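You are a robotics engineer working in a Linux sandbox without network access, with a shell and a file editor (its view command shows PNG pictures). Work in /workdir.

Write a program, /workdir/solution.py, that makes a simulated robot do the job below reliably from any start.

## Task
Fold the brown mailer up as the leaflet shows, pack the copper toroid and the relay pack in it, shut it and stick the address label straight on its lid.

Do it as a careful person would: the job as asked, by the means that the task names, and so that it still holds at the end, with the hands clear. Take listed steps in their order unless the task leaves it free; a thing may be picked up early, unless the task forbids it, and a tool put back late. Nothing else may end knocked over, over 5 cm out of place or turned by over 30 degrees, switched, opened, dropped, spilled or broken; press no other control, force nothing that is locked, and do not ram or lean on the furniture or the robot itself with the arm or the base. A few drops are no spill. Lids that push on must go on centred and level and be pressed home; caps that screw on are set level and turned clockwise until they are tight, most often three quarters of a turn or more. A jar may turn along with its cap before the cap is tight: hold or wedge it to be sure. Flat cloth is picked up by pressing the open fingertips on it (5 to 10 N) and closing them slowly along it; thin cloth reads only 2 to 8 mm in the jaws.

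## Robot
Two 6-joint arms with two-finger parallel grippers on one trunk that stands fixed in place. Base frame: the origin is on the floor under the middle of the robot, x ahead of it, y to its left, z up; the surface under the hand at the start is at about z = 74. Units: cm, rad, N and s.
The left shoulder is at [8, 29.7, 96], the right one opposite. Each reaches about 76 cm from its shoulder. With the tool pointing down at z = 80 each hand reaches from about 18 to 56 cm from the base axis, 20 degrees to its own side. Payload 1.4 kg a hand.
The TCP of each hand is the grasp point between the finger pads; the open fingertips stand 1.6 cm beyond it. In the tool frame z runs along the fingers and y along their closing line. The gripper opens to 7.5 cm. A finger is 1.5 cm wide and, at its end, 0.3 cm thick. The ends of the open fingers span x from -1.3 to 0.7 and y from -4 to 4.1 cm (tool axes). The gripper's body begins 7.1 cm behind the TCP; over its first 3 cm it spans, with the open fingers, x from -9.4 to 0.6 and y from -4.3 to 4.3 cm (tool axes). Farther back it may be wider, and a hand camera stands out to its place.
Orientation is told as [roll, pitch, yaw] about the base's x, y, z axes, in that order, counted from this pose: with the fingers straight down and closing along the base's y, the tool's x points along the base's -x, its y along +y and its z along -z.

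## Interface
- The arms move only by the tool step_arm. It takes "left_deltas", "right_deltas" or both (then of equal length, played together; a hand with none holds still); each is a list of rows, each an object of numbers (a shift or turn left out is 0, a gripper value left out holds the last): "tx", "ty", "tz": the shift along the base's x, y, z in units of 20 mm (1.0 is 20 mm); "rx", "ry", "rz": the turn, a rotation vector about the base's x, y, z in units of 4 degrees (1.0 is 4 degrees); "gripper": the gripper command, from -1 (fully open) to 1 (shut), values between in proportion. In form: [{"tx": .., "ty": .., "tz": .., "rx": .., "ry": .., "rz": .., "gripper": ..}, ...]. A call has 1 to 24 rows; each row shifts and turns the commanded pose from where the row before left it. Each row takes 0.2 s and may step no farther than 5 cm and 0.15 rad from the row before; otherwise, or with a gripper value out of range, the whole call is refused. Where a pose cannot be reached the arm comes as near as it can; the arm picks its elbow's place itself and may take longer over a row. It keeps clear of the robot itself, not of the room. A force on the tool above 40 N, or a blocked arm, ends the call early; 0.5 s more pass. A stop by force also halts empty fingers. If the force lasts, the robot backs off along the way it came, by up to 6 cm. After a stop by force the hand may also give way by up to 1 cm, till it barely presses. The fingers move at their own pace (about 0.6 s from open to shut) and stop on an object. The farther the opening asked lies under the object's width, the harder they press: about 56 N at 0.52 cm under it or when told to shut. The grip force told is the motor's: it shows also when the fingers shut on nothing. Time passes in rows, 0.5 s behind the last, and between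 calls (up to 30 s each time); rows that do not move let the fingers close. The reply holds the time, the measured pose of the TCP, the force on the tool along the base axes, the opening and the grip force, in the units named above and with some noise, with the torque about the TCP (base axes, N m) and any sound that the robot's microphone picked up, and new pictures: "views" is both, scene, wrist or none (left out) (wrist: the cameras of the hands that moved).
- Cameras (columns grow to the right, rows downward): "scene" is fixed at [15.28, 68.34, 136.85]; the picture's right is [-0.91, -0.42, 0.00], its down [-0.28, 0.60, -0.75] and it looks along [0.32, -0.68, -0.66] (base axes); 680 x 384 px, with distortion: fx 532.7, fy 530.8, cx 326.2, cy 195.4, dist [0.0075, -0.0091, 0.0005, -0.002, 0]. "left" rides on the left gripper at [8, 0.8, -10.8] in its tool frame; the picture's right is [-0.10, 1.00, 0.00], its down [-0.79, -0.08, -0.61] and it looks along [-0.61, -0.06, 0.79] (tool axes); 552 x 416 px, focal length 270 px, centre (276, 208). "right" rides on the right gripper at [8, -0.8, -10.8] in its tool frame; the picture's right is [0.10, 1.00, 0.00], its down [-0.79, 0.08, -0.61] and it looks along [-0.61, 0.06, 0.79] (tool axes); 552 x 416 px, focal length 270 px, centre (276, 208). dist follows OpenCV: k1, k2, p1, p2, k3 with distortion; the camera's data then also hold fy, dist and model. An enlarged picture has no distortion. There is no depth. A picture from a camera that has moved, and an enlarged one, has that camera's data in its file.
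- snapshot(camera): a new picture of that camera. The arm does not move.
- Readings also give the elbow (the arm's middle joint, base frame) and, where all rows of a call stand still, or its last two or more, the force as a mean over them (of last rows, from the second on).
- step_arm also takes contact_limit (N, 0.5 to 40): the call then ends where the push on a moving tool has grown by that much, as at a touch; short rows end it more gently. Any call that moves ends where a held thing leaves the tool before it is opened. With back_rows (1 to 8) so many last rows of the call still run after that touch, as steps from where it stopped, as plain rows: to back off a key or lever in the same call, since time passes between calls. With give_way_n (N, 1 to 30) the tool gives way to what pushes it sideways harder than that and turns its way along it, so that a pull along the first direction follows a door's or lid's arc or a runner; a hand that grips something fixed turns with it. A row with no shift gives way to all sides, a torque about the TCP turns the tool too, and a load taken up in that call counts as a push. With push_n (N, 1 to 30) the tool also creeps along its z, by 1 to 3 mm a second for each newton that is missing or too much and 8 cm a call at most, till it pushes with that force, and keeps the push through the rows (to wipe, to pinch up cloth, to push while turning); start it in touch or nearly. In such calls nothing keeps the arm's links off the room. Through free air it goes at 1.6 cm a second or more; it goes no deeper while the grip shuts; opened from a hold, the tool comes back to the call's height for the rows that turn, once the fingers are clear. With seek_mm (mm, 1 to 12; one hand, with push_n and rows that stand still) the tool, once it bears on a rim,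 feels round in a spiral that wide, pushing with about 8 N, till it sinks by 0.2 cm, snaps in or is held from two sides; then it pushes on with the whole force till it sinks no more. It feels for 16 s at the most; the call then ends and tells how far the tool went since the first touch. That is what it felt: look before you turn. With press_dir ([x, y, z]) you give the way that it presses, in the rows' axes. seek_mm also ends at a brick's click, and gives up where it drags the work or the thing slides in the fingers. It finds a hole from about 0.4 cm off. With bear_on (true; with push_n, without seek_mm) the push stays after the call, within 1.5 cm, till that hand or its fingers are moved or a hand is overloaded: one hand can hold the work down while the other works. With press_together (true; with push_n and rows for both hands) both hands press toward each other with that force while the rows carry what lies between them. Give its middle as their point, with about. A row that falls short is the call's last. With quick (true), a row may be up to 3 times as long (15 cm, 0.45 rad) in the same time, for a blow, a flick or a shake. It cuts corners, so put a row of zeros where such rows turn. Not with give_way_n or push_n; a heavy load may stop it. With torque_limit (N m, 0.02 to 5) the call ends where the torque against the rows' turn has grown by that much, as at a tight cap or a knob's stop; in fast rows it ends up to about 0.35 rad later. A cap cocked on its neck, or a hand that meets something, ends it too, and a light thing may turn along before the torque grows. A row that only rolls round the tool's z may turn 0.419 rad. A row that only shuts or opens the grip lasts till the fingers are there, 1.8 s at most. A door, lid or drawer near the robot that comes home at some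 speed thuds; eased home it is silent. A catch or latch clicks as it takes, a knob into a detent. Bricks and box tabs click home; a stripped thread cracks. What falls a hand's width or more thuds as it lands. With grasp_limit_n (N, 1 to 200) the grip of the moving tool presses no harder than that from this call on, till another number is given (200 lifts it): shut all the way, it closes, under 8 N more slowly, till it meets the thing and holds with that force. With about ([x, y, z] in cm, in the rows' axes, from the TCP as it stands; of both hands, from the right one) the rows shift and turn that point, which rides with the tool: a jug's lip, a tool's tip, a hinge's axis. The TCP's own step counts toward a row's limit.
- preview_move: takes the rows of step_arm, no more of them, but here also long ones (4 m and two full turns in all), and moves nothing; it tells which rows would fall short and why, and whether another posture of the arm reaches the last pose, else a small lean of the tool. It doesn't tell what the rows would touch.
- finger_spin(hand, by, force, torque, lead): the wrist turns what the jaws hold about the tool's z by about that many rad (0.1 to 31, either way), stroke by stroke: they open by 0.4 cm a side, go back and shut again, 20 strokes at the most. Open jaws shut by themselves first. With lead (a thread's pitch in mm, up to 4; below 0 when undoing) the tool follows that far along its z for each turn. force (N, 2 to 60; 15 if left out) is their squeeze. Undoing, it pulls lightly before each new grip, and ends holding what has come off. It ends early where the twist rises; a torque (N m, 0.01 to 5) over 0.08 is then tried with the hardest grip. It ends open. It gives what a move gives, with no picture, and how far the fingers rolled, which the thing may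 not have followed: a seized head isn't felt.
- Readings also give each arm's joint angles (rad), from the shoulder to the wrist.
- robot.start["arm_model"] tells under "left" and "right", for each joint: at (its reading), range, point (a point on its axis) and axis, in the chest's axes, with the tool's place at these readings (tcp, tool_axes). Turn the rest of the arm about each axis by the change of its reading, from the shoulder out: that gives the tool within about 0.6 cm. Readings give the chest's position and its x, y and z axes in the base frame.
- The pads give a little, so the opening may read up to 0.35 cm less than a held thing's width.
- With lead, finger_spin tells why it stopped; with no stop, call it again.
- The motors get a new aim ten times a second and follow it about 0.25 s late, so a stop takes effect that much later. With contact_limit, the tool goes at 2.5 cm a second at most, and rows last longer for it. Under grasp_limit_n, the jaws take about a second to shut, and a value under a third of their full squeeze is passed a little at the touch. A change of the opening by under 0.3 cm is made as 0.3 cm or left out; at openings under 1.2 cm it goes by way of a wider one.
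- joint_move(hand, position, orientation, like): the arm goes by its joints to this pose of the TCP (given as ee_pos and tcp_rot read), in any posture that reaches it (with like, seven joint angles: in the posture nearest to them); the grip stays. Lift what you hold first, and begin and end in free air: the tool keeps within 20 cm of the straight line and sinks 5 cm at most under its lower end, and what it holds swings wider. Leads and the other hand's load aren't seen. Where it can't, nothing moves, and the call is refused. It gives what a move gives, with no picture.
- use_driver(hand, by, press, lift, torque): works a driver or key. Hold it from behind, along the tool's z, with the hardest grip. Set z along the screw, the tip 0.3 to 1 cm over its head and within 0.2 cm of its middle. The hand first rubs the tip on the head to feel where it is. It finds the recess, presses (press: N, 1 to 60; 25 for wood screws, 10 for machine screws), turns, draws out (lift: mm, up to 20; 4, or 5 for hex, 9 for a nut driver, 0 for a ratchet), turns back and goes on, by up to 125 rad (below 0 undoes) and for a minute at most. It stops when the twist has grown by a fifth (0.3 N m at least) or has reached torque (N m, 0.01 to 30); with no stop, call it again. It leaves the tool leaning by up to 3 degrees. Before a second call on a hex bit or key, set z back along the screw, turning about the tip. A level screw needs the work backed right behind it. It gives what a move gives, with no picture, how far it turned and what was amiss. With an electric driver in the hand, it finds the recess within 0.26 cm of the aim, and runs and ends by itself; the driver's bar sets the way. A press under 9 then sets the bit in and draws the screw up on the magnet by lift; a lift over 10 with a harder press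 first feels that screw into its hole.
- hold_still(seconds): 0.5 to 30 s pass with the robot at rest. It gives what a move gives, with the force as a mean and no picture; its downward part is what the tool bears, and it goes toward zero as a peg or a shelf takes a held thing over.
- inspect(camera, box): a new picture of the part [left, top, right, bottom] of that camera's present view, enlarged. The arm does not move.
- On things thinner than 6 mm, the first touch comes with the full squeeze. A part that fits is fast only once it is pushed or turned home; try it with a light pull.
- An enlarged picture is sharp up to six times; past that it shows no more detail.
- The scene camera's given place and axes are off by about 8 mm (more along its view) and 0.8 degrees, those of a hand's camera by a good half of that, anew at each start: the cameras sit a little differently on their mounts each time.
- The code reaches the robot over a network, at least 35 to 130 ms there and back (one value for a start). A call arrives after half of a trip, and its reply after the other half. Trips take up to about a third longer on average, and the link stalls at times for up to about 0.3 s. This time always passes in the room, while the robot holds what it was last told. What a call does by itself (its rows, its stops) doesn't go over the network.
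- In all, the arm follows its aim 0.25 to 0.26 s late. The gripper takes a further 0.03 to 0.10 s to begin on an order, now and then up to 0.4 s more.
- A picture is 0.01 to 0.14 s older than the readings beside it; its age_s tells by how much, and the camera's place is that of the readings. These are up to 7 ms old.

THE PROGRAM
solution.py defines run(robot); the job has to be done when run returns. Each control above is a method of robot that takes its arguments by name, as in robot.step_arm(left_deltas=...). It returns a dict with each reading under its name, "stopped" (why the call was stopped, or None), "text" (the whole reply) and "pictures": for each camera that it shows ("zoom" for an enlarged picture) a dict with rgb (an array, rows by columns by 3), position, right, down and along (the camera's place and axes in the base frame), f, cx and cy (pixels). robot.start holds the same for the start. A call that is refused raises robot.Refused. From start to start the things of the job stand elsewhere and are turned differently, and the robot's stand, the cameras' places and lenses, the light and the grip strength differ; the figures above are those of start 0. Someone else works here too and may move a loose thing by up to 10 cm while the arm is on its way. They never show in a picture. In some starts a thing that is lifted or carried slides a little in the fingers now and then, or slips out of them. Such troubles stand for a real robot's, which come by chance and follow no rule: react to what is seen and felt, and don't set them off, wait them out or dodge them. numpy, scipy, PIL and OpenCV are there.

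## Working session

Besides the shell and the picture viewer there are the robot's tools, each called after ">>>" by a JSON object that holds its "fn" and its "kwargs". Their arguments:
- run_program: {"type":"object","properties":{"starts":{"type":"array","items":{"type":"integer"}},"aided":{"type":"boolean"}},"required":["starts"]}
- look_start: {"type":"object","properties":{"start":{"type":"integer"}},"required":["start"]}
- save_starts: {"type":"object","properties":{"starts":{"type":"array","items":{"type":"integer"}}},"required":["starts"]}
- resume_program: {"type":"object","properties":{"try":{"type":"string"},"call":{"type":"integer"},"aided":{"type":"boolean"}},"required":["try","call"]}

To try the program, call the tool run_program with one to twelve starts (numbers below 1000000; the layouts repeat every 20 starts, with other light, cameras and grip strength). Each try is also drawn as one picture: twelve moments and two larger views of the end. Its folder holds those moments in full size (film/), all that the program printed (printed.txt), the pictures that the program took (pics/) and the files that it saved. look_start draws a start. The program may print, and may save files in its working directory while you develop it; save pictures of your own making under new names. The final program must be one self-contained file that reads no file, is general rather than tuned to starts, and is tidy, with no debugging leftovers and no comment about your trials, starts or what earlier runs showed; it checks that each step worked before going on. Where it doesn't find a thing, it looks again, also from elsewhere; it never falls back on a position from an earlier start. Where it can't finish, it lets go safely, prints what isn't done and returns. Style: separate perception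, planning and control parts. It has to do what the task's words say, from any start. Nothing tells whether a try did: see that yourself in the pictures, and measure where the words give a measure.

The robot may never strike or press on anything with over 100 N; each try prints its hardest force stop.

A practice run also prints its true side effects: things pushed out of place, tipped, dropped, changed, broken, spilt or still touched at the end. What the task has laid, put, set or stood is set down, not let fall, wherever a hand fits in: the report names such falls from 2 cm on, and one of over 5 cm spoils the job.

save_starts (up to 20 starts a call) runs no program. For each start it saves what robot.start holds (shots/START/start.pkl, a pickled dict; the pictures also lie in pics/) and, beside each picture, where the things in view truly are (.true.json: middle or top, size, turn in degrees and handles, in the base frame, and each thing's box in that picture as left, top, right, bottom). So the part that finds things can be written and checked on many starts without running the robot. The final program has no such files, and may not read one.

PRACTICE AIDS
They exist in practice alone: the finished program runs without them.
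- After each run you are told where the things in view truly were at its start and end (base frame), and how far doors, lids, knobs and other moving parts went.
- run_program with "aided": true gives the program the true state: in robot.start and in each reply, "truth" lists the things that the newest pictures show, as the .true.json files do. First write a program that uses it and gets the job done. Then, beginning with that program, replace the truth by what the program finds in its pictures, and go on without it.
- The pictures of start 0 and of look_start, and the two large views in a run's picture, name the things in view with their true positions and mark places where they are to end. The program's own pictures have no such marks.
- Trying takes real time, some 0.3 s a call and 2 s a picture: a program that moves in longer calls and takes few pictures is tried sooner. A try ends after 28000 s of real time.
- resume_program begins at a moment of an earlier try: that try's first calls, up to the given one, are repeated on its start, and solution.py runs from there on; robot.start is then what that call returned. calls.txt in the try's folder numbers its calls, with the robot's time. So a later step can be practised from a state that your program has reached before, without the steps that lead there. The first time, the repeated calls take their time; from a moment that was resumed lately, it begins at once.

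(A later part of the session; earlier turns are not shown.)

```bash
cd /workdir && ls -la src exp && wc -l src/*.py
```

```text
exp:
total 132
drwxr-xr-x 2 agent agent 4096 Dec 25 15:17 .
drwxr-xr-x 9 agent agent 4096 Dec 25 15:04 ..
-rw-r--r-- 1 agent agent 1447 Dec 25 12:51 base.py
-rw-r--r-- 1 agent agent 5197 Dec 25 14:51 dev.py
-rw-r--r-- 1 agent agent 1467 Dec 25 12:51 e1.py
-rw-r--r-- 1 agent agent 1331 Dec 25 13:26 e10.py
-rw-r--r-- 1 agent agent 1226 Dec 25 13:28 e11.py
-rw-r--r-- 1 agent agent 1790 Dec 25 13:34 e12.py
-rw-r--r-- 1 agent agent 1807 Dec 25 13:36 e13.py
-rw-r--r-- 1 agent agent 1892 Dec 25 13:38 e14.py
-rw-r--r-- 1 agent agent 1914 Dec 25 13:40 e15.py
-rw-r--r-- 1 agent agent 1067 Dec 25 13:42 e16.py
-rw-r--r-- 1 agent agent 1464 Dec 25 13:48 e17.py
-rw-r--r-- 1 agent agent 1657 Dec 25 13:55 e18.py
-rw-r--r-- 1 agent agent  938 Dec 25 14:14 e19.py
-rw-r--r-- 1 agent agent 1532 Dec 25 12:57 e2.py
-rw-r--r-- 1 agent agent  374 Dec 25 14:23 e20.py
-rw-r--r-- 1 agent agent 1654 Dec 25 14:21 e21.py
-rw-r--r-- 1 agent agent 2153 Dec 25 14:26 e22.py
-rw-r--r-- 1 agent agent 2948 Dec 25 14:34 e23.py
-rw-r--r-- 1 agent agent  265 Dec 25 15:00 e24.py
-rw-r--r-- 1 agent agent  952 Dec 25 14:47 e25.py
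-rw-r--r-- 1 agent agent  953 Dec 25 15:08 e26.py
-rw-r--r-- 1 agent agent 1973 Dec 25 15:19 e27.py
-rw-r--r-- 1 agent agent  586 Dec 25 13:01 e3.py
-rw-r--r-- 1 agent agent  705 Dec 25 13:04 e4.py
-rw-r--r-- 1 agent agent 1046 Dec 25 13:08 e5.py
-rw-r--r-- 1 agent agent 1328 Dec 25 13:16 e6.py
-rw-r--r-- 1 agent agent 1484 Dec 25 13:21 e7.py
-rw-r--r-- 1 agent agent  663 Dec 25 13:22 e8.py
-rw-r--r-- 1 agent agent 1689 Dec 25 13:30 e9.py
-rw-r--r-- 1 agent agent 2948 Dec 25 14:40 skills.py

src:
total 76
drwxr-xr-x 2 agent agent  4096 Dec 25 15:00 .
drwxr-xr-x 9 agent agent  4096 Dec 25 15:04 ..
-rw-r--r-- 1 agent agent  5501 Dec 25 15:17 00_head.py
-rw-r--r-- 1 agent agent  3640 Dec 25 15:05 10_mailer.py
-rw-r--r-- 1 agent agent 13607 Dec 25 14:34 20_belief.py
-rw-r--r-- 1 agent agent  5899 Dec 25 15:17 30_reach.py
-rw-r--r-- 1 agent agent  4046 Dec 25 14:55 32_routes.py
-rw-r--r-- 1 agent agent  5740 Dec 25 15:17 35_strokes.py
-rw-r--r-- 1 agent agent  8901 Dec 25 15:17 40_control.py
-rw-r--r-- 1 agent agent  5680 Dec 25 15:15 50_folding.py
  163 src/00_head.py
   76 src/10_mailer.py
  272 src/20_belief.py
  113 src/30_reach.py
   75 src/32_routes.py
  107 src/35_strokes.py
  182 src/40_control.py
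  105 src/50_folding.py
 1093 total
```

```bash
cd /workdir && cat src/00_head.py src/10_mailer.py
```

```text
"""Folds a roll-end mailer, packs it, shuts it and labels it. Units: cm, rad, N, s."""
import math

import cv2
import numpy as np
from scipy.optimize import least_squares
from scipy.spatial import cKDTree
from scipy.spatial.transform import Rotation

# ---------------------------------------------------------------- geometry

X, Y, Z = np.eye(3)
TOOL_DOWN = np.diag([-1.0, 1.0, -1.0])
TABLE_Z = 74.0
TIP = 1.6  # the fingertips stand this far beyond the TCP
HANDS = ("left", "right")
OTHER = {"left": "right", "right": "left"}
rad, deg = np.radians, np.degrees


class Trouble(Exception):
    """A step did not work out."""


def vec(*values):
    return np.array(values, float)


def unit(v):
    v = np.asarray(v, float)
    return v / np.linalg.norm(v)


def rot(rotvec):
    """Rotation matrix of a rotation vector."""
    return cv2.Rodrigues(np.asarray(rotvec, float))[0]


def rotvec(matrix):
    return Rotation.from_matrix(matrix).as_rotvec()


def pose(position=(0, 0, 0), rotation=np.eye(3)):
    """Homogeneous transform."""
    t = np.eye(4)
    t[:3, :3] = rotation
    t[:3, 3] = position
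    return t


def inv(t):
    return pose(-t[:3, :3].T @ t[:3, 3], t[:3, :3].T)


def apply(t, points):
    return np.asarray(points, float) @ t[:3, :3].T + t[:3, 3]


def turn_about(point, turn):
    """Transform that turns by a rotation vector about a point."""
    r = rot(turn)
    return pose(point - r @ point, r)


def blend(a, b, share):
    """The pose that lies a share of the way from a to b."""
    turn = rotvec(b[:3, :3] @ a[:3, :3].T)
    return pose(a[:3, 3] + share * (b[:3, 3] - a[:3, 3]), rot(share * turn) @ a[:3, :3])


def gap(a, b):
    """Distance and angle between two poses."""
    return np.linalg.norm(a[:3, 3] - b[:3, 3]), np.linalg.norm(rotvec(a[:3, :3] @ b[:3, :3].T))


def wrap(angle):
    return (angle + math.pi) % (2 * math.pi) - math.pi


def inside_polygon(polygon, points):
    a, b = polygon[:, :2], np.roll(polygon[:, :2], -1, 0)
    x, y = points[:, :1], points[:, 1:2]
    crossing = (b[:, 0] - a[:, 0]) * (y - a[:, 1]) / (b[:, 1] - a[:, 1] + 1e-12) + a[:, 0]
    return np.sum(((a[:, 1] > y) != (b[:, 1] > y)) & (x < crossing), 1) % 2 == 1


def aimed(up, camera):
    """Tool axes with the wrist toward `up` from the fingertips and the camera's side toward `camera`."""
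    along = -unit(up)
    side = unit(camera - along * (camera @ along))
    return np.c_[side, np.cross(along, side), along]


def placed(axes, point, own):
    """The tool pose with these axes that puts a point of the tool frame on a given point."""
    return pose(point - axes @ np.asarray(own, float), axes)


def heading(angle):
    return vec(math.cos(angle), math.sin(angle), 0)


def read_pose(reply, hand):
    angles = Rotation.from_euler("xyz", reply[hand + "_tcp_rot"])
    return pose(reply[hand + "_ee_pos"], angles.as_matrix() @ TOOL_DOWN)


class Kinematics:
    """Forward and inverse kinematics of one arm, in the base frame."""

    JOINTS = [0, 1, 3, 4, 5, 6]
    STIFFNESS = vec(80, 80, 80, 10, 10, 10) * 100  # N cm / rad
    LONGEST_LEAD = 8.5  # with its command farther off, an arm counts as blocked

    def __init__(self, start, hand):
        model = start["arm_model"][hand]
        chest = pose(start["chest position"], np.array(start["chest axes"]).T)
        pick = lambda key: np.array(model[key], float)[self.JOINTS]
        self.hand = hand
        self.rest = pick("at")
        self.limits = pick("range")
        self.points = apply(chest, pick("point"))
        self.axes = np.array([unit(chest[:3, :3] @ a) for a in pick("axis")])
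        tool = Rotation.from_matrix(np.array(model["tool_axes"]).T).as_matrix()
        self.tool = chest @ pose(model["tcp"], tool)

    def angles(self, reply):
        return np.array(reply[self.hand + "_joint angles"])[self.JOINTS]

    def chain(self, q):
        """Tool pose, and a point and the axis of each joint."""
        t, points, axes = np.eye(4), [], []
        for point, axis, turn in zip(self.points, self.axes, q - self.rest):
            points.append(apply(t, point))
            axes.append(t[:3, :3] @ axis)
            t = t @ turn_about(point, axis * turn)
        return t @ self.tool, np.array(points), np.array(axes)

    def jacobian(self, q):
        tool, points, axes = self.chain(q)
        return tool, np.vstack([np.cross(axes, tool[:3, 3] - points).T, axes.T])

    def solve(self, target, seed, steps=30):
        """Joint angles nearest to the target within the limits, and the miss in cm."""
        q = np.array(seed, float)
        weight = vec(1, 1, 1, 15, 15, 15)
        for _ in range(steps):
            tool, jac = self.jacobian(q)
            miss = weight * np.r_[target[:3, 3] - tool[:3, 3], rotvec(target[:3, :3] @ tool[:3, :3].T)]
            if np.linalg.norm(miss) < 0.01:
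                break
            jac = jac * weight[:, None]
            step = np.linalg.solve(jac.T @ jac + 0.5 * np.eye(6), jac.T @ miss)
            step *= min(1.0, 0.5 / np.abs(step).max())
            q = np.clip(q + step, *self.limits.T)
        return q, np.linalg.norm(miss)

    def lead(self, q, force, at=(0, 0, TIP)):
        """How far the soft joints' commands must lie beyond q for the fingertips to push with a force."""
        tool, points, axes = self.chain(q)
        levers = np.cross(axes, apply(tool, at) - points)
        lead = levers @ force / self.STIFFNESS
        return lead * min(1.0, self.LONGEST_LEAD / (np.linalg.norm(lead @ levers) + 1e-9))
# ---------------------------------------------------------------- the mailer's shape
# Its frame: origin under the middle of the base, x to the right, y to the back, z up.

CARD = 0.15
HALF_LENGTH, HALF_WIDTH, HEIGHT = 8.83, 4.55, 5.62
SIDES = {"left": -1, "right": 1}


def _mirrored(half):
    return half + [(-u, v) for u, v in reversed(half)]


def _panels():
    """name: (parent, point on the hinge, hinge axis, outline when flat)."""
    notch = [(1.1 * math.cos(a), -10.2 + 1.1 * math.sin(a)) for a in rad([0, 25, 50, 77])]
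    tuck = [(5.07 + 2.2 * math.cos(a), 21.82 + 2.2 * math.sin(a)) for a in rad([0, 22.5, 45, 67.5, 90])]
    panels = {
        "base": (None, (0, 0), X, _mirrored([(8.83, -4.55), (8.83, 4.55)])),
        "front": ("base", (0, -4.55), -X, _mirrored(notch[::-1] + [(8.6, -10.2), (8.6, -4.55)])),
        "back": ("base", (0, 4.55), X, _mirrored([(8.6, 4.55), (8.6, 10.17)])),
        "lid": ("back", (0, 10.17), X, _mirrored([(7.8, 10.17), (7.8, 18.98)])),
        "tuck": ("lid", (0, 18.88), X, _mirrored([(7.27, 18.88)] + tuck)),
    }
    ear = [(8.5, 4.9), (12.25, 4.9), (12.66, 5.3), (12.66, 8.39), (10.2, 9.85), (8.5, 9.97)]
    wing = [(7.7, 10.45), (8.6, 10.6), (9.6, 11.08), (10.64, 11.92), (11.6, 13.0), (12.44, 14.2), (12.44, 16.62),
            (7.7, 18.42)]
    for side, s in SIDES.items():
        def add(name, parent, outline, hinge):
            points = [(s * u, v) for u, v in outline]
            panels[side + " " + name] = (parent, (s * hinge, 0), -s * Y, points[::s])
        add("outer", "base", [(8.83, -4.72), (14.52, -4.72), (14.52, 4.72), (8.83, 4.72)], 8.83)
        add("top", side + " outer", [(14.44, -4.3), (15.11, -4.3), (15.11, 4.3), (14.44, 4.3)], 14.44)
        add("inner", side + " top", [(15.11, -4.28), (20.58, -4.02), (20.58, 4.02), (15.11, 4.28)], 15.11)
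        add("back ear", "back", ear, 8.5)
        add("front ear", "front", [(u, -v) for u, v in reversed(ear)], 8.5)
        add("wing", "lid", wing, 7.7)
    return {name: (parent, vec(*hinge, CARD / 2), axis, np.array([(u, v, CARD / 2) for u, v in outline]))
            for name, (parent, hinge, axis, outline) in panels.items()}


PANELS = _panels()
PANEL_NAMES = list(PANELS)
HINGES = PANEL_NAMES[1:]


def panel_poses(angles):
    """For each panel, the transform from the flat blank to its place at these hinge angles."""
    poses = {"base": np.eye(4)}
    for name in HINGES:
        parent, point, axis, _ = PANELS[name]
        angle = angles.get(name, 0.0)
        poses[name] = poses[parent] @ turn_about(point, axis * angle) if angle else poses[parent]
    return poses


def _scatter(outline, spacing=0.8):
    edge = [a + (b - a) * share for a, b in zip(outline, np.roll(outline, -1, 0))
            for share in np.arange(0, 1, spacing / np.linalg.norm(b - a))]
    low, high = outline.min(0), outline.max(0)
    grid = np.array([(u, v, low[2]) for u in np.arange(low[0], high[0], spacing) for v in np.arange(low[1], high[1], spacing)])
    return np.vstack([edge, grid[inside_polygon(outline, grid)]])


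PANEL_POINTS = {name: _scatter(panel[3]) for name, panel in PANELS.items()}


def mailer_points(angles, names=PANEL_NAMES):
    """Points all over the named panels at these hinge angles."""
    poses = panel_poses(angles)
    return np.vstack([apply(poses[name], PANEL_POINTS[name]) for name in names])


def lies_flat(spot, angles):
    """Whether this spot of the blank still lies on the table."""
    poses, point = panel_poses(angles), vec(*spot, CARD / 2)[None]
    return any(inside_polygon(PANELS[name][3], point)[0] and apply(poses[name], point)[0, 2] < 0.6 for name in PANELS)
```

```bash
cd /workdir && cat src/20_belief.py src/30_reach.py
```

```text
# ---------------------------------------------------------------- perception: cameras and estimation


class Picture:
    """An undistorted picture with its pinhole model and the pose that the robot reads for it."""

    def __init__(self, data, source):
        self.source = source
        self.f, self.centre = data["f"], vec(data["cx"] - 0.5, data["cy"] - 0.5)
        self.rgb = np.ascontiguousarray(data["rgb"])
        if np.any(data.get("dist", 0)):
            matrix = lambda fy: np.array([[self.f, 0, self.centre[0]], [0, fy, self.centre[1]], [0, 0, 1]])
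            self.rgb = cv2.undistort(self.rgb, matrix(data["fy"]), np.array(data["dist"]), None, matrix(self.f))
        axes = np.array([data["right"], data["down"], data["along"]]).T
        self.read = pose(data["position"], Rotation.from_matrix(axes).as_matrix())
        self.pose = self.read
        self.size = vec(*self.rgb.shape[1::-1])
        self.smooth = cv2.GaussianBlur(self.rgb.astype(np.float32), (0, 0), 0.7) + 4
        self.warmth = 1 - self.smooth[..., 2] / self.smooth[..., 0]

    def project(self, points):
        local = apply(inv(self.pose), points)
        return local[..., :2] / np.maximum(local[..., 2:], 1e-3) * self.f + self.centre

    def rays(self, pixels):
        flat = (np.asarray(pixels, float) - self.centre) / self.f
        return np.concatenate([flat, np.ones_like(flat[..., :1])], -1) @ self.pose[:3, :3].T

    def on_level(self, pixels, height):
        """Where the rays of these pixels meet a level plane."""
        rays = self.rays(pixels)
        return self.pose[:3, 3] + rays * (height - self.pose[2, 3]) / rays[..., 2:]

    def gradients(self, points, normals):
        """How the pixel of each point moves along its normal as the point moves in the room."""
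        local = apply(inv(self.pose), points)
        along = -np.sum(normals * local[:, :2], 1) / local[:, 2]
        return (np.c_[normals, along] * self.f / local[:, 2:]) @ self.pose[:3, :3].T


def sample(image, pixels, border=0.0):
    pixels = pixels.astype(np.float32)
    return cv2.remap(image, pixels[..., 0], pixels[..., 1], cv2.INTER_LINEAR, borderValue=[border] * 3)


def twisted(t, twist):
    """A pose shifted, and turned about its own origin, along the base's axes."""
    return pose(t[:3, 3] + twist[:3], rot(twist[3:]) @ t[:3, :3])


def gravity_torques(tool, points, axes):
    """Rough torque (N m) that the links' weight puts on each joint."""
    centres = [points[0], (points[1] + points[2]) / 2, (points[2] + points[3]) / 2, points[4], points[5],
               apply(tool, [-4.4, 0, -10])]
    weights = vec(0, 1.4, 1.0, 0.45, 0.4, 0.7) * 0.0981
    return vec(*[np.cross(weights[j:] @ (np.array(centres[j:]) - points[j]), -Z) @ axes[j] for j in range(6)])


def error_basis(kinematics, q, drive):
    """Twists of the true tool against the read one, a column for each unknown of unit variance:
    joint offsets, the tool's seat, sag, play (drive: each joint's last direction) and the arm's footing."""
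    tool, points, axes = kinematics.chain(q)
    joints = np.vstack([np.cross(axes, tool[:3, 3] - points).T, axes.T]) * rad(1)
    seat = np.kron(np.diag([0.4, rad(1.5)]), tool[:3, :3])
    sag = joints * gravity_torques(tool, points, axes) * vec(0, 0.1, 0.1, 1, 1, 0)
    shift = np.eye(6, 3) * 0.3
    lean = np.vstack([np.cross(np.eye(3), tool[:3, 3] - points[0]).T, np.eye(3)]) * rad(0.6)
    return np.hstack([joints * 1.5, seat, sag[:, 1:5], joints * drive * 0.15, shift, lean])


class Belief:
    """Gaussian estimate of both arms' errors, the scene camera's error and the mailer's state."""

    SIZES = {"left": 28, "right": 28, "left jitter": 6, "right jitter": 6, "scene": 6, "box": 6,
             "hinges": len(HINGES)}
    JITTER = np.r_[[0.06] * 3, [rad(0.17)] * 3]

    def __init__(self):
        ends = np.cumsum(list(self.SIZES.values()))
        self.part = {name: np.arange(end - size, end) for (name, size), end in zip(self.SIZES.items(), ends)}
        self.mean = np.zeros(ends[-1])
        self.cov = np.eye(ends[-1])
        self.reset("scene", 0, np.r_[[0.9] * 3, [rad(0.8)] * 3])
        for hand in HANDS:
            self.hand_moved(hand)

    def reset(self, part, mean, sigma):
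        index = self.part[part] if isinstance(part, str) else np.atleast_1d(part)
        self.mean[index] = mean
        self.cov[index, :] = self.cov[:, index] = 0
        self.cov[index, index] = np.square(sigma)

    def loosen(self, part, sigma):
        index = self.part[part] if isinstance(part, str) else np.atleast_1d(part)
        self.cov[index, index] += np.square(sigma)

    def hand_moved(self, hand):
        self.reset(hand + " jitter", 0, self.JITTER)

    def hinge(self, name):
        return self.part["hinges"][HINGES.index(name)]

    def set_flat(self, position, yaw, sigma):
        self.reset("box", np.r_[position[:2], TABLE_Z, 0, 0, yaw], [sigma, sigma, 0.02, 1e-3, 1e-3, sigma / 15])
        self.reset("hinges", 0, 2e-3)

    def expect(self, name, angle, sigma):
        self.reset(self.hinge(name), rad(angle), rad(sigma))

    @property
    def box(self):
        state = self.mean[self.part["box"]]
        return pose(state[:3], rot(np.r_[state[3:5], 0]) @ rot(Z * state[5]))

    @property
    def angles(self):
        return dict(zip(HINGES, self.mean[self.part["hinges"]]))

    def arm_error(self, hand, basis):
        return basis @ self.mean[self.part[hand]] + self.mean[self.part[hand + " jitter"]]

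    def place_camera(self, picture):
        """Sets the picture's true pose; returns its twist's Jacobian and the point that it turns about."""
        jacobian = np.zeros((6, len(self.mean)))
        if picture.source == "scene":
            picture.pose = twisted(picture.read, self.mean[self.part["scene"]])
            jacobian[:, self.part["scene"]] = np.eye(6)
            return jacobian, picture.pose[:3, 3]
        tool = twisted(picture.tool, self.arm_error(picture.source, picture.basis))
        picture.pose = tool @ picture.mount
        jacobian[:, self.part[picture.source]] = picture.basis
        jacobian[:, self.part[picture.source + " jitter"]] = np.eye(6)
        return jacobian, tool[:3, 3]

    def copy(self):
        other = Belief()
        other.mean, other.cov = self.mean.copy(), self.cov.copy()
        return other


class Outline:
    """Points along the edges of the mailer's panels."""

    def __init__(self, spacing=0.4):
        points, outward, panel = [], [], []
        for index, (_, _, _, corners) in enumerate(PANELS.values()):
            for a, b in zip(corners, np.roll(corners, -1, 0)):
                count = max(1, int(np.linalg.norm(b - a) / spacing))
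                points += [a + (b - a) * (i + 0.5) / count for i in range(count)]
                outward += [np.cross(unit(b - a), Z)] * count
                panel += [index] * count
        self.points, self.outward, self.panel = np.array(points), np.array(outward), np.array(panel)
        self.carries = np.zeros((len(PANELS), len(HINGES)))
        for index, name in enumerate(PANEL_NAMES):
            while name != "base":
                self.carries[index, HINGES.index(name)] = 1
                name = PANELS[name][0]

    @staticmethod
    def first_hit(poses, eye, targets):
        """Share of the way from the eye to each target at which a panel is met first (inf for none)."""
        nearest = np.full(len(targets), np.inf)
        for t, (_, _, _, corners) in zip(poses, PANELS.values()):
            back = inv(t)
            start, way = apply(back, eye), (targets - eye) @ back[:3, :3].T
            share = (CARD / 2 - start[2]) / np.where(np.abs(way[:, 2]) < 1e-9, 1e-9, way[:, 2])
            hit = (share > 0) & inside_polygon(corners, start + share[:, None] * way)
            nearest = np.where(hit, np.minimum(nearest, share), nearest)
        return nearest

    def placed(self, belief):
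        box = belief.box
        local = panel_poses(belief.angles)
        poses = np.array([box @ local[name] for name in PANEL_NAMES])
        own = poses[self.panel]
        points = np.einsum("nij,nj->ni", own[:, :3, :3], self.points) + own[:, :3, 3]
        return poses, points, np.einsum("nij,nj->ni", own[:, :3, :3], self.outward), own[:, :3, 2]

    def jacobian(self, belief, poses, chosen, points, gradients):
        """Rows for residuals with these gradients, over the mailer's part of the state."""
        rows = np.zeros((len(points), len(belief.mean)))
        rows[:, belief.part["box"]] = np.c_[gradients, np.cross(points - poses[0, :3, 3], gradients)]
        for j, name in enumerate(HINGES):
            _, pivot, axis, _ = PANELS[name]
            t = poses[j + 1]
            lever = np.cross(points - apply(t, pivot), gradients) @ (t[:3, :3] @ axis)
            rows[:, belief.hinge(name)] = lever * self.carries[self.panel[chosen], j]
        return rows


OUTLINE = Outline()


def silhouette_matches(picture, poses, points, outward, faces, reach):
    """Pairs the mailer's silhouette with steps from card to a paler ground in the picture."""
    eye = picture.pose[:3, 3]
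    pixels = picture.project(points)
    tangents = picture.project(points + 0.05 * np.cross(faces, outward)) - pixels
    normals = tangents[:, ::-1] * [1, -1] / (np.linalg.norm(tangents, axis=1, keepdims=True) + 1e-9)
    normals *= np.sign(np.sum(normals * (picture.project(points + 0.05 * outward) - pixels), 1))[:, None]
    chosen = np.flatnonzero(np.all((pixels > 3) & (pixels < picture.size - 4), 1))
    scale = picture.f / np.linalg.norm(points - eye, axis=1)
    for beyond in (0.1, 0.5):
        probes = eye + picture.rays(pixels[chosen] + normals[chosen] * beyond * scale[chosen, None])
        chosen = chosen[np.isinf(Outline.first_hit(poses, eye, probes))]
    if len(chosen) < 3:
        return chosen[:0], np.zeros((0, 2)), np.zeros((0, 2))
    pixels, normals = pixels[chosen], normals[chosen]
    steps = np.arange(-reach - 2, reach + 2.1, 0.5)
    lines = pixels[:, None] + normals[:, None] * steps[None, :, None]
    warmth = sample(picture.warmth, lines, np.nan)
    dark = sample(cv2.dilate((picture.smooth.max(2) < 75).astype(np.float32), np.ones((5, 5))), lines, 1.0) > 0
    drop = np.nan_to_num(warmth[:, :-4] - warmth[:, 4:]) * ~(dark[:, :-4] | dark[:, 4:]) * (warmth[:, 4:] < 0.3)
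    steps, rows = steps[2:-2], np.arange(len(chosen))
    best = np.clip(np.argmax(drop * np.exp(-0.5 * (steps / reach) ** 2), 1), 2, len(steps) - 3)
    near = np.maximum(np.stack([drop[rows, best + k] for k in range(-2, 3)], 1), 0)
    offsets = steps[best] + 0.5 * (near @ np.arange(-2, 3)) / (near.sum(1) + 1e-9)
    good = (drop[rows, best] > 0.07) & ~dark[:, dark.shape[1] // 2]
    return chosen[good], normals[good], (pixels + normals * offsets[:, None])[good]


def fit_mailer(belief, pictures, reaches=(30, 20, 12, 8, 5, 3, 3)):
    """Updates the belief from these pictures; returns the number of edge points that agree."""
    prior, precision = belief.mean.copy(), np.linalg.inv(belief.cov)
    for reach in reaches:
        poses, points, outward, faces = OUTLINE.placed(belief)
        rows, misses = [], []
        for picture in pictures:
            camera, pivot = belief.place_camera(picture)
            chosen, normals, targets = silhouette_matches(picture, poses, points, outward, faces, reach)
            gradients = picture.gradients(points[chosen], normals)
            rows.append(OUTLINE.jacobian(belief, poses, chosen, points[chosen], gradients)
                        - np.c_[gradients, np.cross(points[chosen] - pivot, gradients)] @ camera)
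            misses.append(np.sum((targets - picture.project(points[chosen])) * normals, 1))
        rows, misses = np.vstack(rows), np.concatenate(misses)
        step, sigma = np.zeros_like(prior), max(reach / 4, 0.8)
        for width in (reach / 2, reach / 4, reach / 5, reach / 5):
            weights = 1 / (1 + ((misses - rows @ step) / width) ** 2) / sigma ** 2
            information = precision + rows.T @ (rows * weights[:, None])
            step = np.linalg.solve(information, rows.T @ (weights * misses) + precision @ (prior - belief.mean))
        belief.mean = belief.mean + step
    belief.cov = np.linalg.inv(information)
    for picture in pictures:
        belief.place_camera(picture)
    return int(np.sum(np.abs(misses - rows @ step) < 1))


def find_fingertips(picture, mount):
    """The camera's mount, shifted so that the open fingertips lie where the picture shows them."""
    corners = np.array([[0.55, s * 3.87, TIP - 0.02] for s in (-1, 1)])
    picture.pose = mount
    bright = picture.smooth.max(2)
    found = []
    for pixel in picture.project(corners):
        radius = 0.085 * picture.f
        left, top = np.maximum(pixel - radius, 0).astype(int)
        patch = bright[top:int(pixel[1] + radius), left:int(pixel[0] + radius)]
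        level = (np.percentile(patch, 3) + np.percentile(patch, 60)) / 2
        _, labels = cv2.connectedComponents((patch < level).astype(np.uint8))
        counts = np.bincount(labels[-1])[1:]
        if not counts.any():
            return None
        rows, columns = np.nonzero(labels == 1 + np.argmax(counts))
        end = rows < rows.min() + 0.005 * picture.f
        found.append(vec(left + columns[end].mean(), top + rows.min() - 0.5))

    def misses(shift):
        picture.pose = pose(shift) @ mount
        return np.r_[(picture.project(corners) - found).ravel(), shift]

    fit = least_squares(misses, np.zeros(3))
    return pose(fit.x) @ mount if np.linalg.norm(fit.x) < 1.5 and np.abs(fit.fun[:4]).max() < 0.015 * picture.f else None
# ---------------------------------------------------------------- planning: what the arms can reach

WRIST = vec(-4.4, 0, -16.62)  # where the last two joints' axes meet, in the tool frame


def _between(a, b, count):
    return [np.asarray(a) + (np.asarray(b) - np.asarray(a)) * share for share in np.linspace(0, 1, count)]


# Balls that cover a hand with shut fingers (x, y, z in the tool frame, and radius).
HAND_BALLS = np.array(
    _between((0, 0, 1.0, 0.5), (-0.3, 0, -6, 1.1), 6) + _between((-1.2, 0, -0.2, 0.5), (-7.6, 0, -6, 1.1), 6)
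    + [(x, y, -8.2, 1.0) for x in (-8.6, -5.9, -3.2, -0.4) for y in (-3.5, -1.2, 1.2, 3.5)]
    + [(-4.4, 0, -12.5, 3.3), (*WRIST, 4.0)] + _between((1.5, 0, -11.7, 0.9), (8.7, 0, -11.7, 1.7), 4))


class Postures:
    """Closed-form joint angles of one arm for an array of tool poses, and balls that cover the arm."""

    UPPER, FORE, FORE_SKEW, LINK = 26.4, 25.22, rad(13.76), 7.39

    def __init__(self, kinematics, tools):
        side = -SIDES[kinematics.hand]
        column, shoulder_z = kinematics.points[0], kinematics.points[1, 2]
        axes, origin = tools[..., :3, :3], tools[..., :3, 3]
        wrist = origin + axes @ WRIST
        away = (wrist - column) * [1, 1, 0]
        distance = np.linalg.norm(away, axis=-1)
        out = away / distance[..., None]
        across = np.cross(Z, out)
        dot = lambda a, b: np.sum(a * b, -1)
        in_plane = lambda angle: out * np.sin(angle)[..., None] + Z * np.cos(angle)[..., None]
        along = axes[..., 2]
        dip = (np.arctan2(dot(along, out), along[..., 2]) + rad(80)) % rad(360) - rad(80)
        link, knuckle = in_plane(dip), in_plane(dip + rad(90))
        r, z = distance - self.LINK * np.sin(dip) - 2.0, wrist[..., 2] - self.LINK * np.cos(dip) - shoulder_z
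        bend = np.arccos(np.clip((r ** 2 + z ** 2 - self.UPPER ** 2 - self.FORE ** 2) / (2 * self.UPPER * self.FORE), -1, 1))
        lift = np.arctan2(r, z) - np.arctan2(self.FORE * np.sin(bend), self.UPPER + self.FORE * np.cos(bend))
        elbow = bend + self.FORE_SKEW
        spin = np.arctan2(-side * dot(axes[..., 0], np.cross(along, knuckle)), dot(axes[..., 0], knuckle))
        self.q = np.stack([-side * np.arctan2(out[..., 1], out[..., 0]), lift, elbow, dip - lift - elbow,
                           np.arccos(np.clip(-side * dot(along, across), -1, 1)), spin], -1)
        low, high = kinematics.limits.T
        self.margin = np.minimum(np.minimum(self.q - low, high - self.q).min(-1), bend - rad(33))

        fourth, fore = wrist - self.LINK * link, in_plane(lift + bend)
        arm = (_between(fourth - 24 * fore, fourth - 5 * fore, 6) + [fourth - 1.1 * across, fourth + 1.1 * across]
               + _between(fourth + 2 * link - 5.2 * knuckle, wrist - 6.2 * knuckle, 3))
        hand = origin[..., None, :] + np.einsum("...ij,nj->...ni", axes, HAND_BALLS[:, :3])
        self.centres = np.concatenate([hand, np.stack(arm, -2)], -2)
        self.radii = np.r_[HAND_BALLS[:, 3], [3.0] * 6, [4.3] * 2, [3.7] * 3]


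def clearance(a, b, radii):
    """Least distance between two sets of balls; leading axes broadcast."""
    apart = np.linalg.norm(a[..., :, None, :] - b[..., None, :, :], axis=-1)
    return (apart - radii[:, None] - radii[None, :]).min((-1, -2))


TIP_CORNERS = np.array([(x, y, TIP) for x in (-0.55, 0.6) for y in (-0.28, 0.28)])
FINGER_BALLS = 12  # the first balls of a hand are those of its fingers
ARM_GAP = 1.5


def tip_corner(axes, direction):
    """The corner of the shut fingertips that lies farthest along a direction."""
    return TIP_CORNERS[np.argmax(TIP_CORNERS @ axes.T @ direction)]


class Block:
    """An obstacle: a box with a pose and half sizes."""

    def __init__(self, place, half):
        self.place, self.half = place, np.asarray(half, float)

    def distance(self, points):
        beyond = np.abs(apply(inv(self.place), points)) - self.half
        return np.linalg.norm(np.maximum(beyond, 0), axis=-1) + np.minimum(beyond.max(-1), 0)


class Room:
    """What the arms have to keep clear of."""

    BEAM = Block(pose((0, 0, 81)), (16.6, 43, 5.3))

    def __init__(self, kinematics):
        self.kinematics, self.things = kinematics, {}

    def postures(self, hand, tools):
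        return Postures(self.kinematics[hand], np.asarray(tools))

    def commanded(self, hand, steps):
        """The postures that the motors are sent to for these steps, which lie beyond the true ones in a push."""
        arm = self.kinematics[hand]
        angles = self.postures(hand, [step.target for step in steps]).q
        return self.postures(hand, [step.target if step.force is None else arm.chain(q + arm.lead(q, step.force, step.at))[0]
                                    for step, q in zip(steps, angles)])

    def body_leeway(self, hand, postures):
        """For each posture, how far (cm) it stays from the robot's body and from the joints' limits."""
        centres, radii, own = postures.centres, postures.radii, slice(len(HAND_BALLS))
        column = np.linalg.norm((centres[..., own, :] - self.kinematics[hand].points[0])[..., :2], axis=-1)
        return np.minimum.reduce([(self.BEAM.distance(centres) - radii).min(-1), (column - radii[own] - 8).min(-1),
                                  deg(postures.margin) / 5])

    def leeway(self, hand, postures, card=None):
        """The same, with the table, the things on it and these points of card counted in."""
        centres, radii, body = postures.centres, postures.radii, slice(FINGER_BALLS, None)
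        gaps = [self.body_leeway(hand, postures), (centres[..., body, 2] - radii[body] - TABLE_Z).min(-1)]
        gaps += [(block.distance(centres) - radii).min(-1) for block in self.things.values()]
        if card is not None and len(card):
            gaps.append((cKDTree(card).query(centres, distance_upper_bound=9)[0] - radii).min(-1))
        return np.minimum.reduce(gaps)
```

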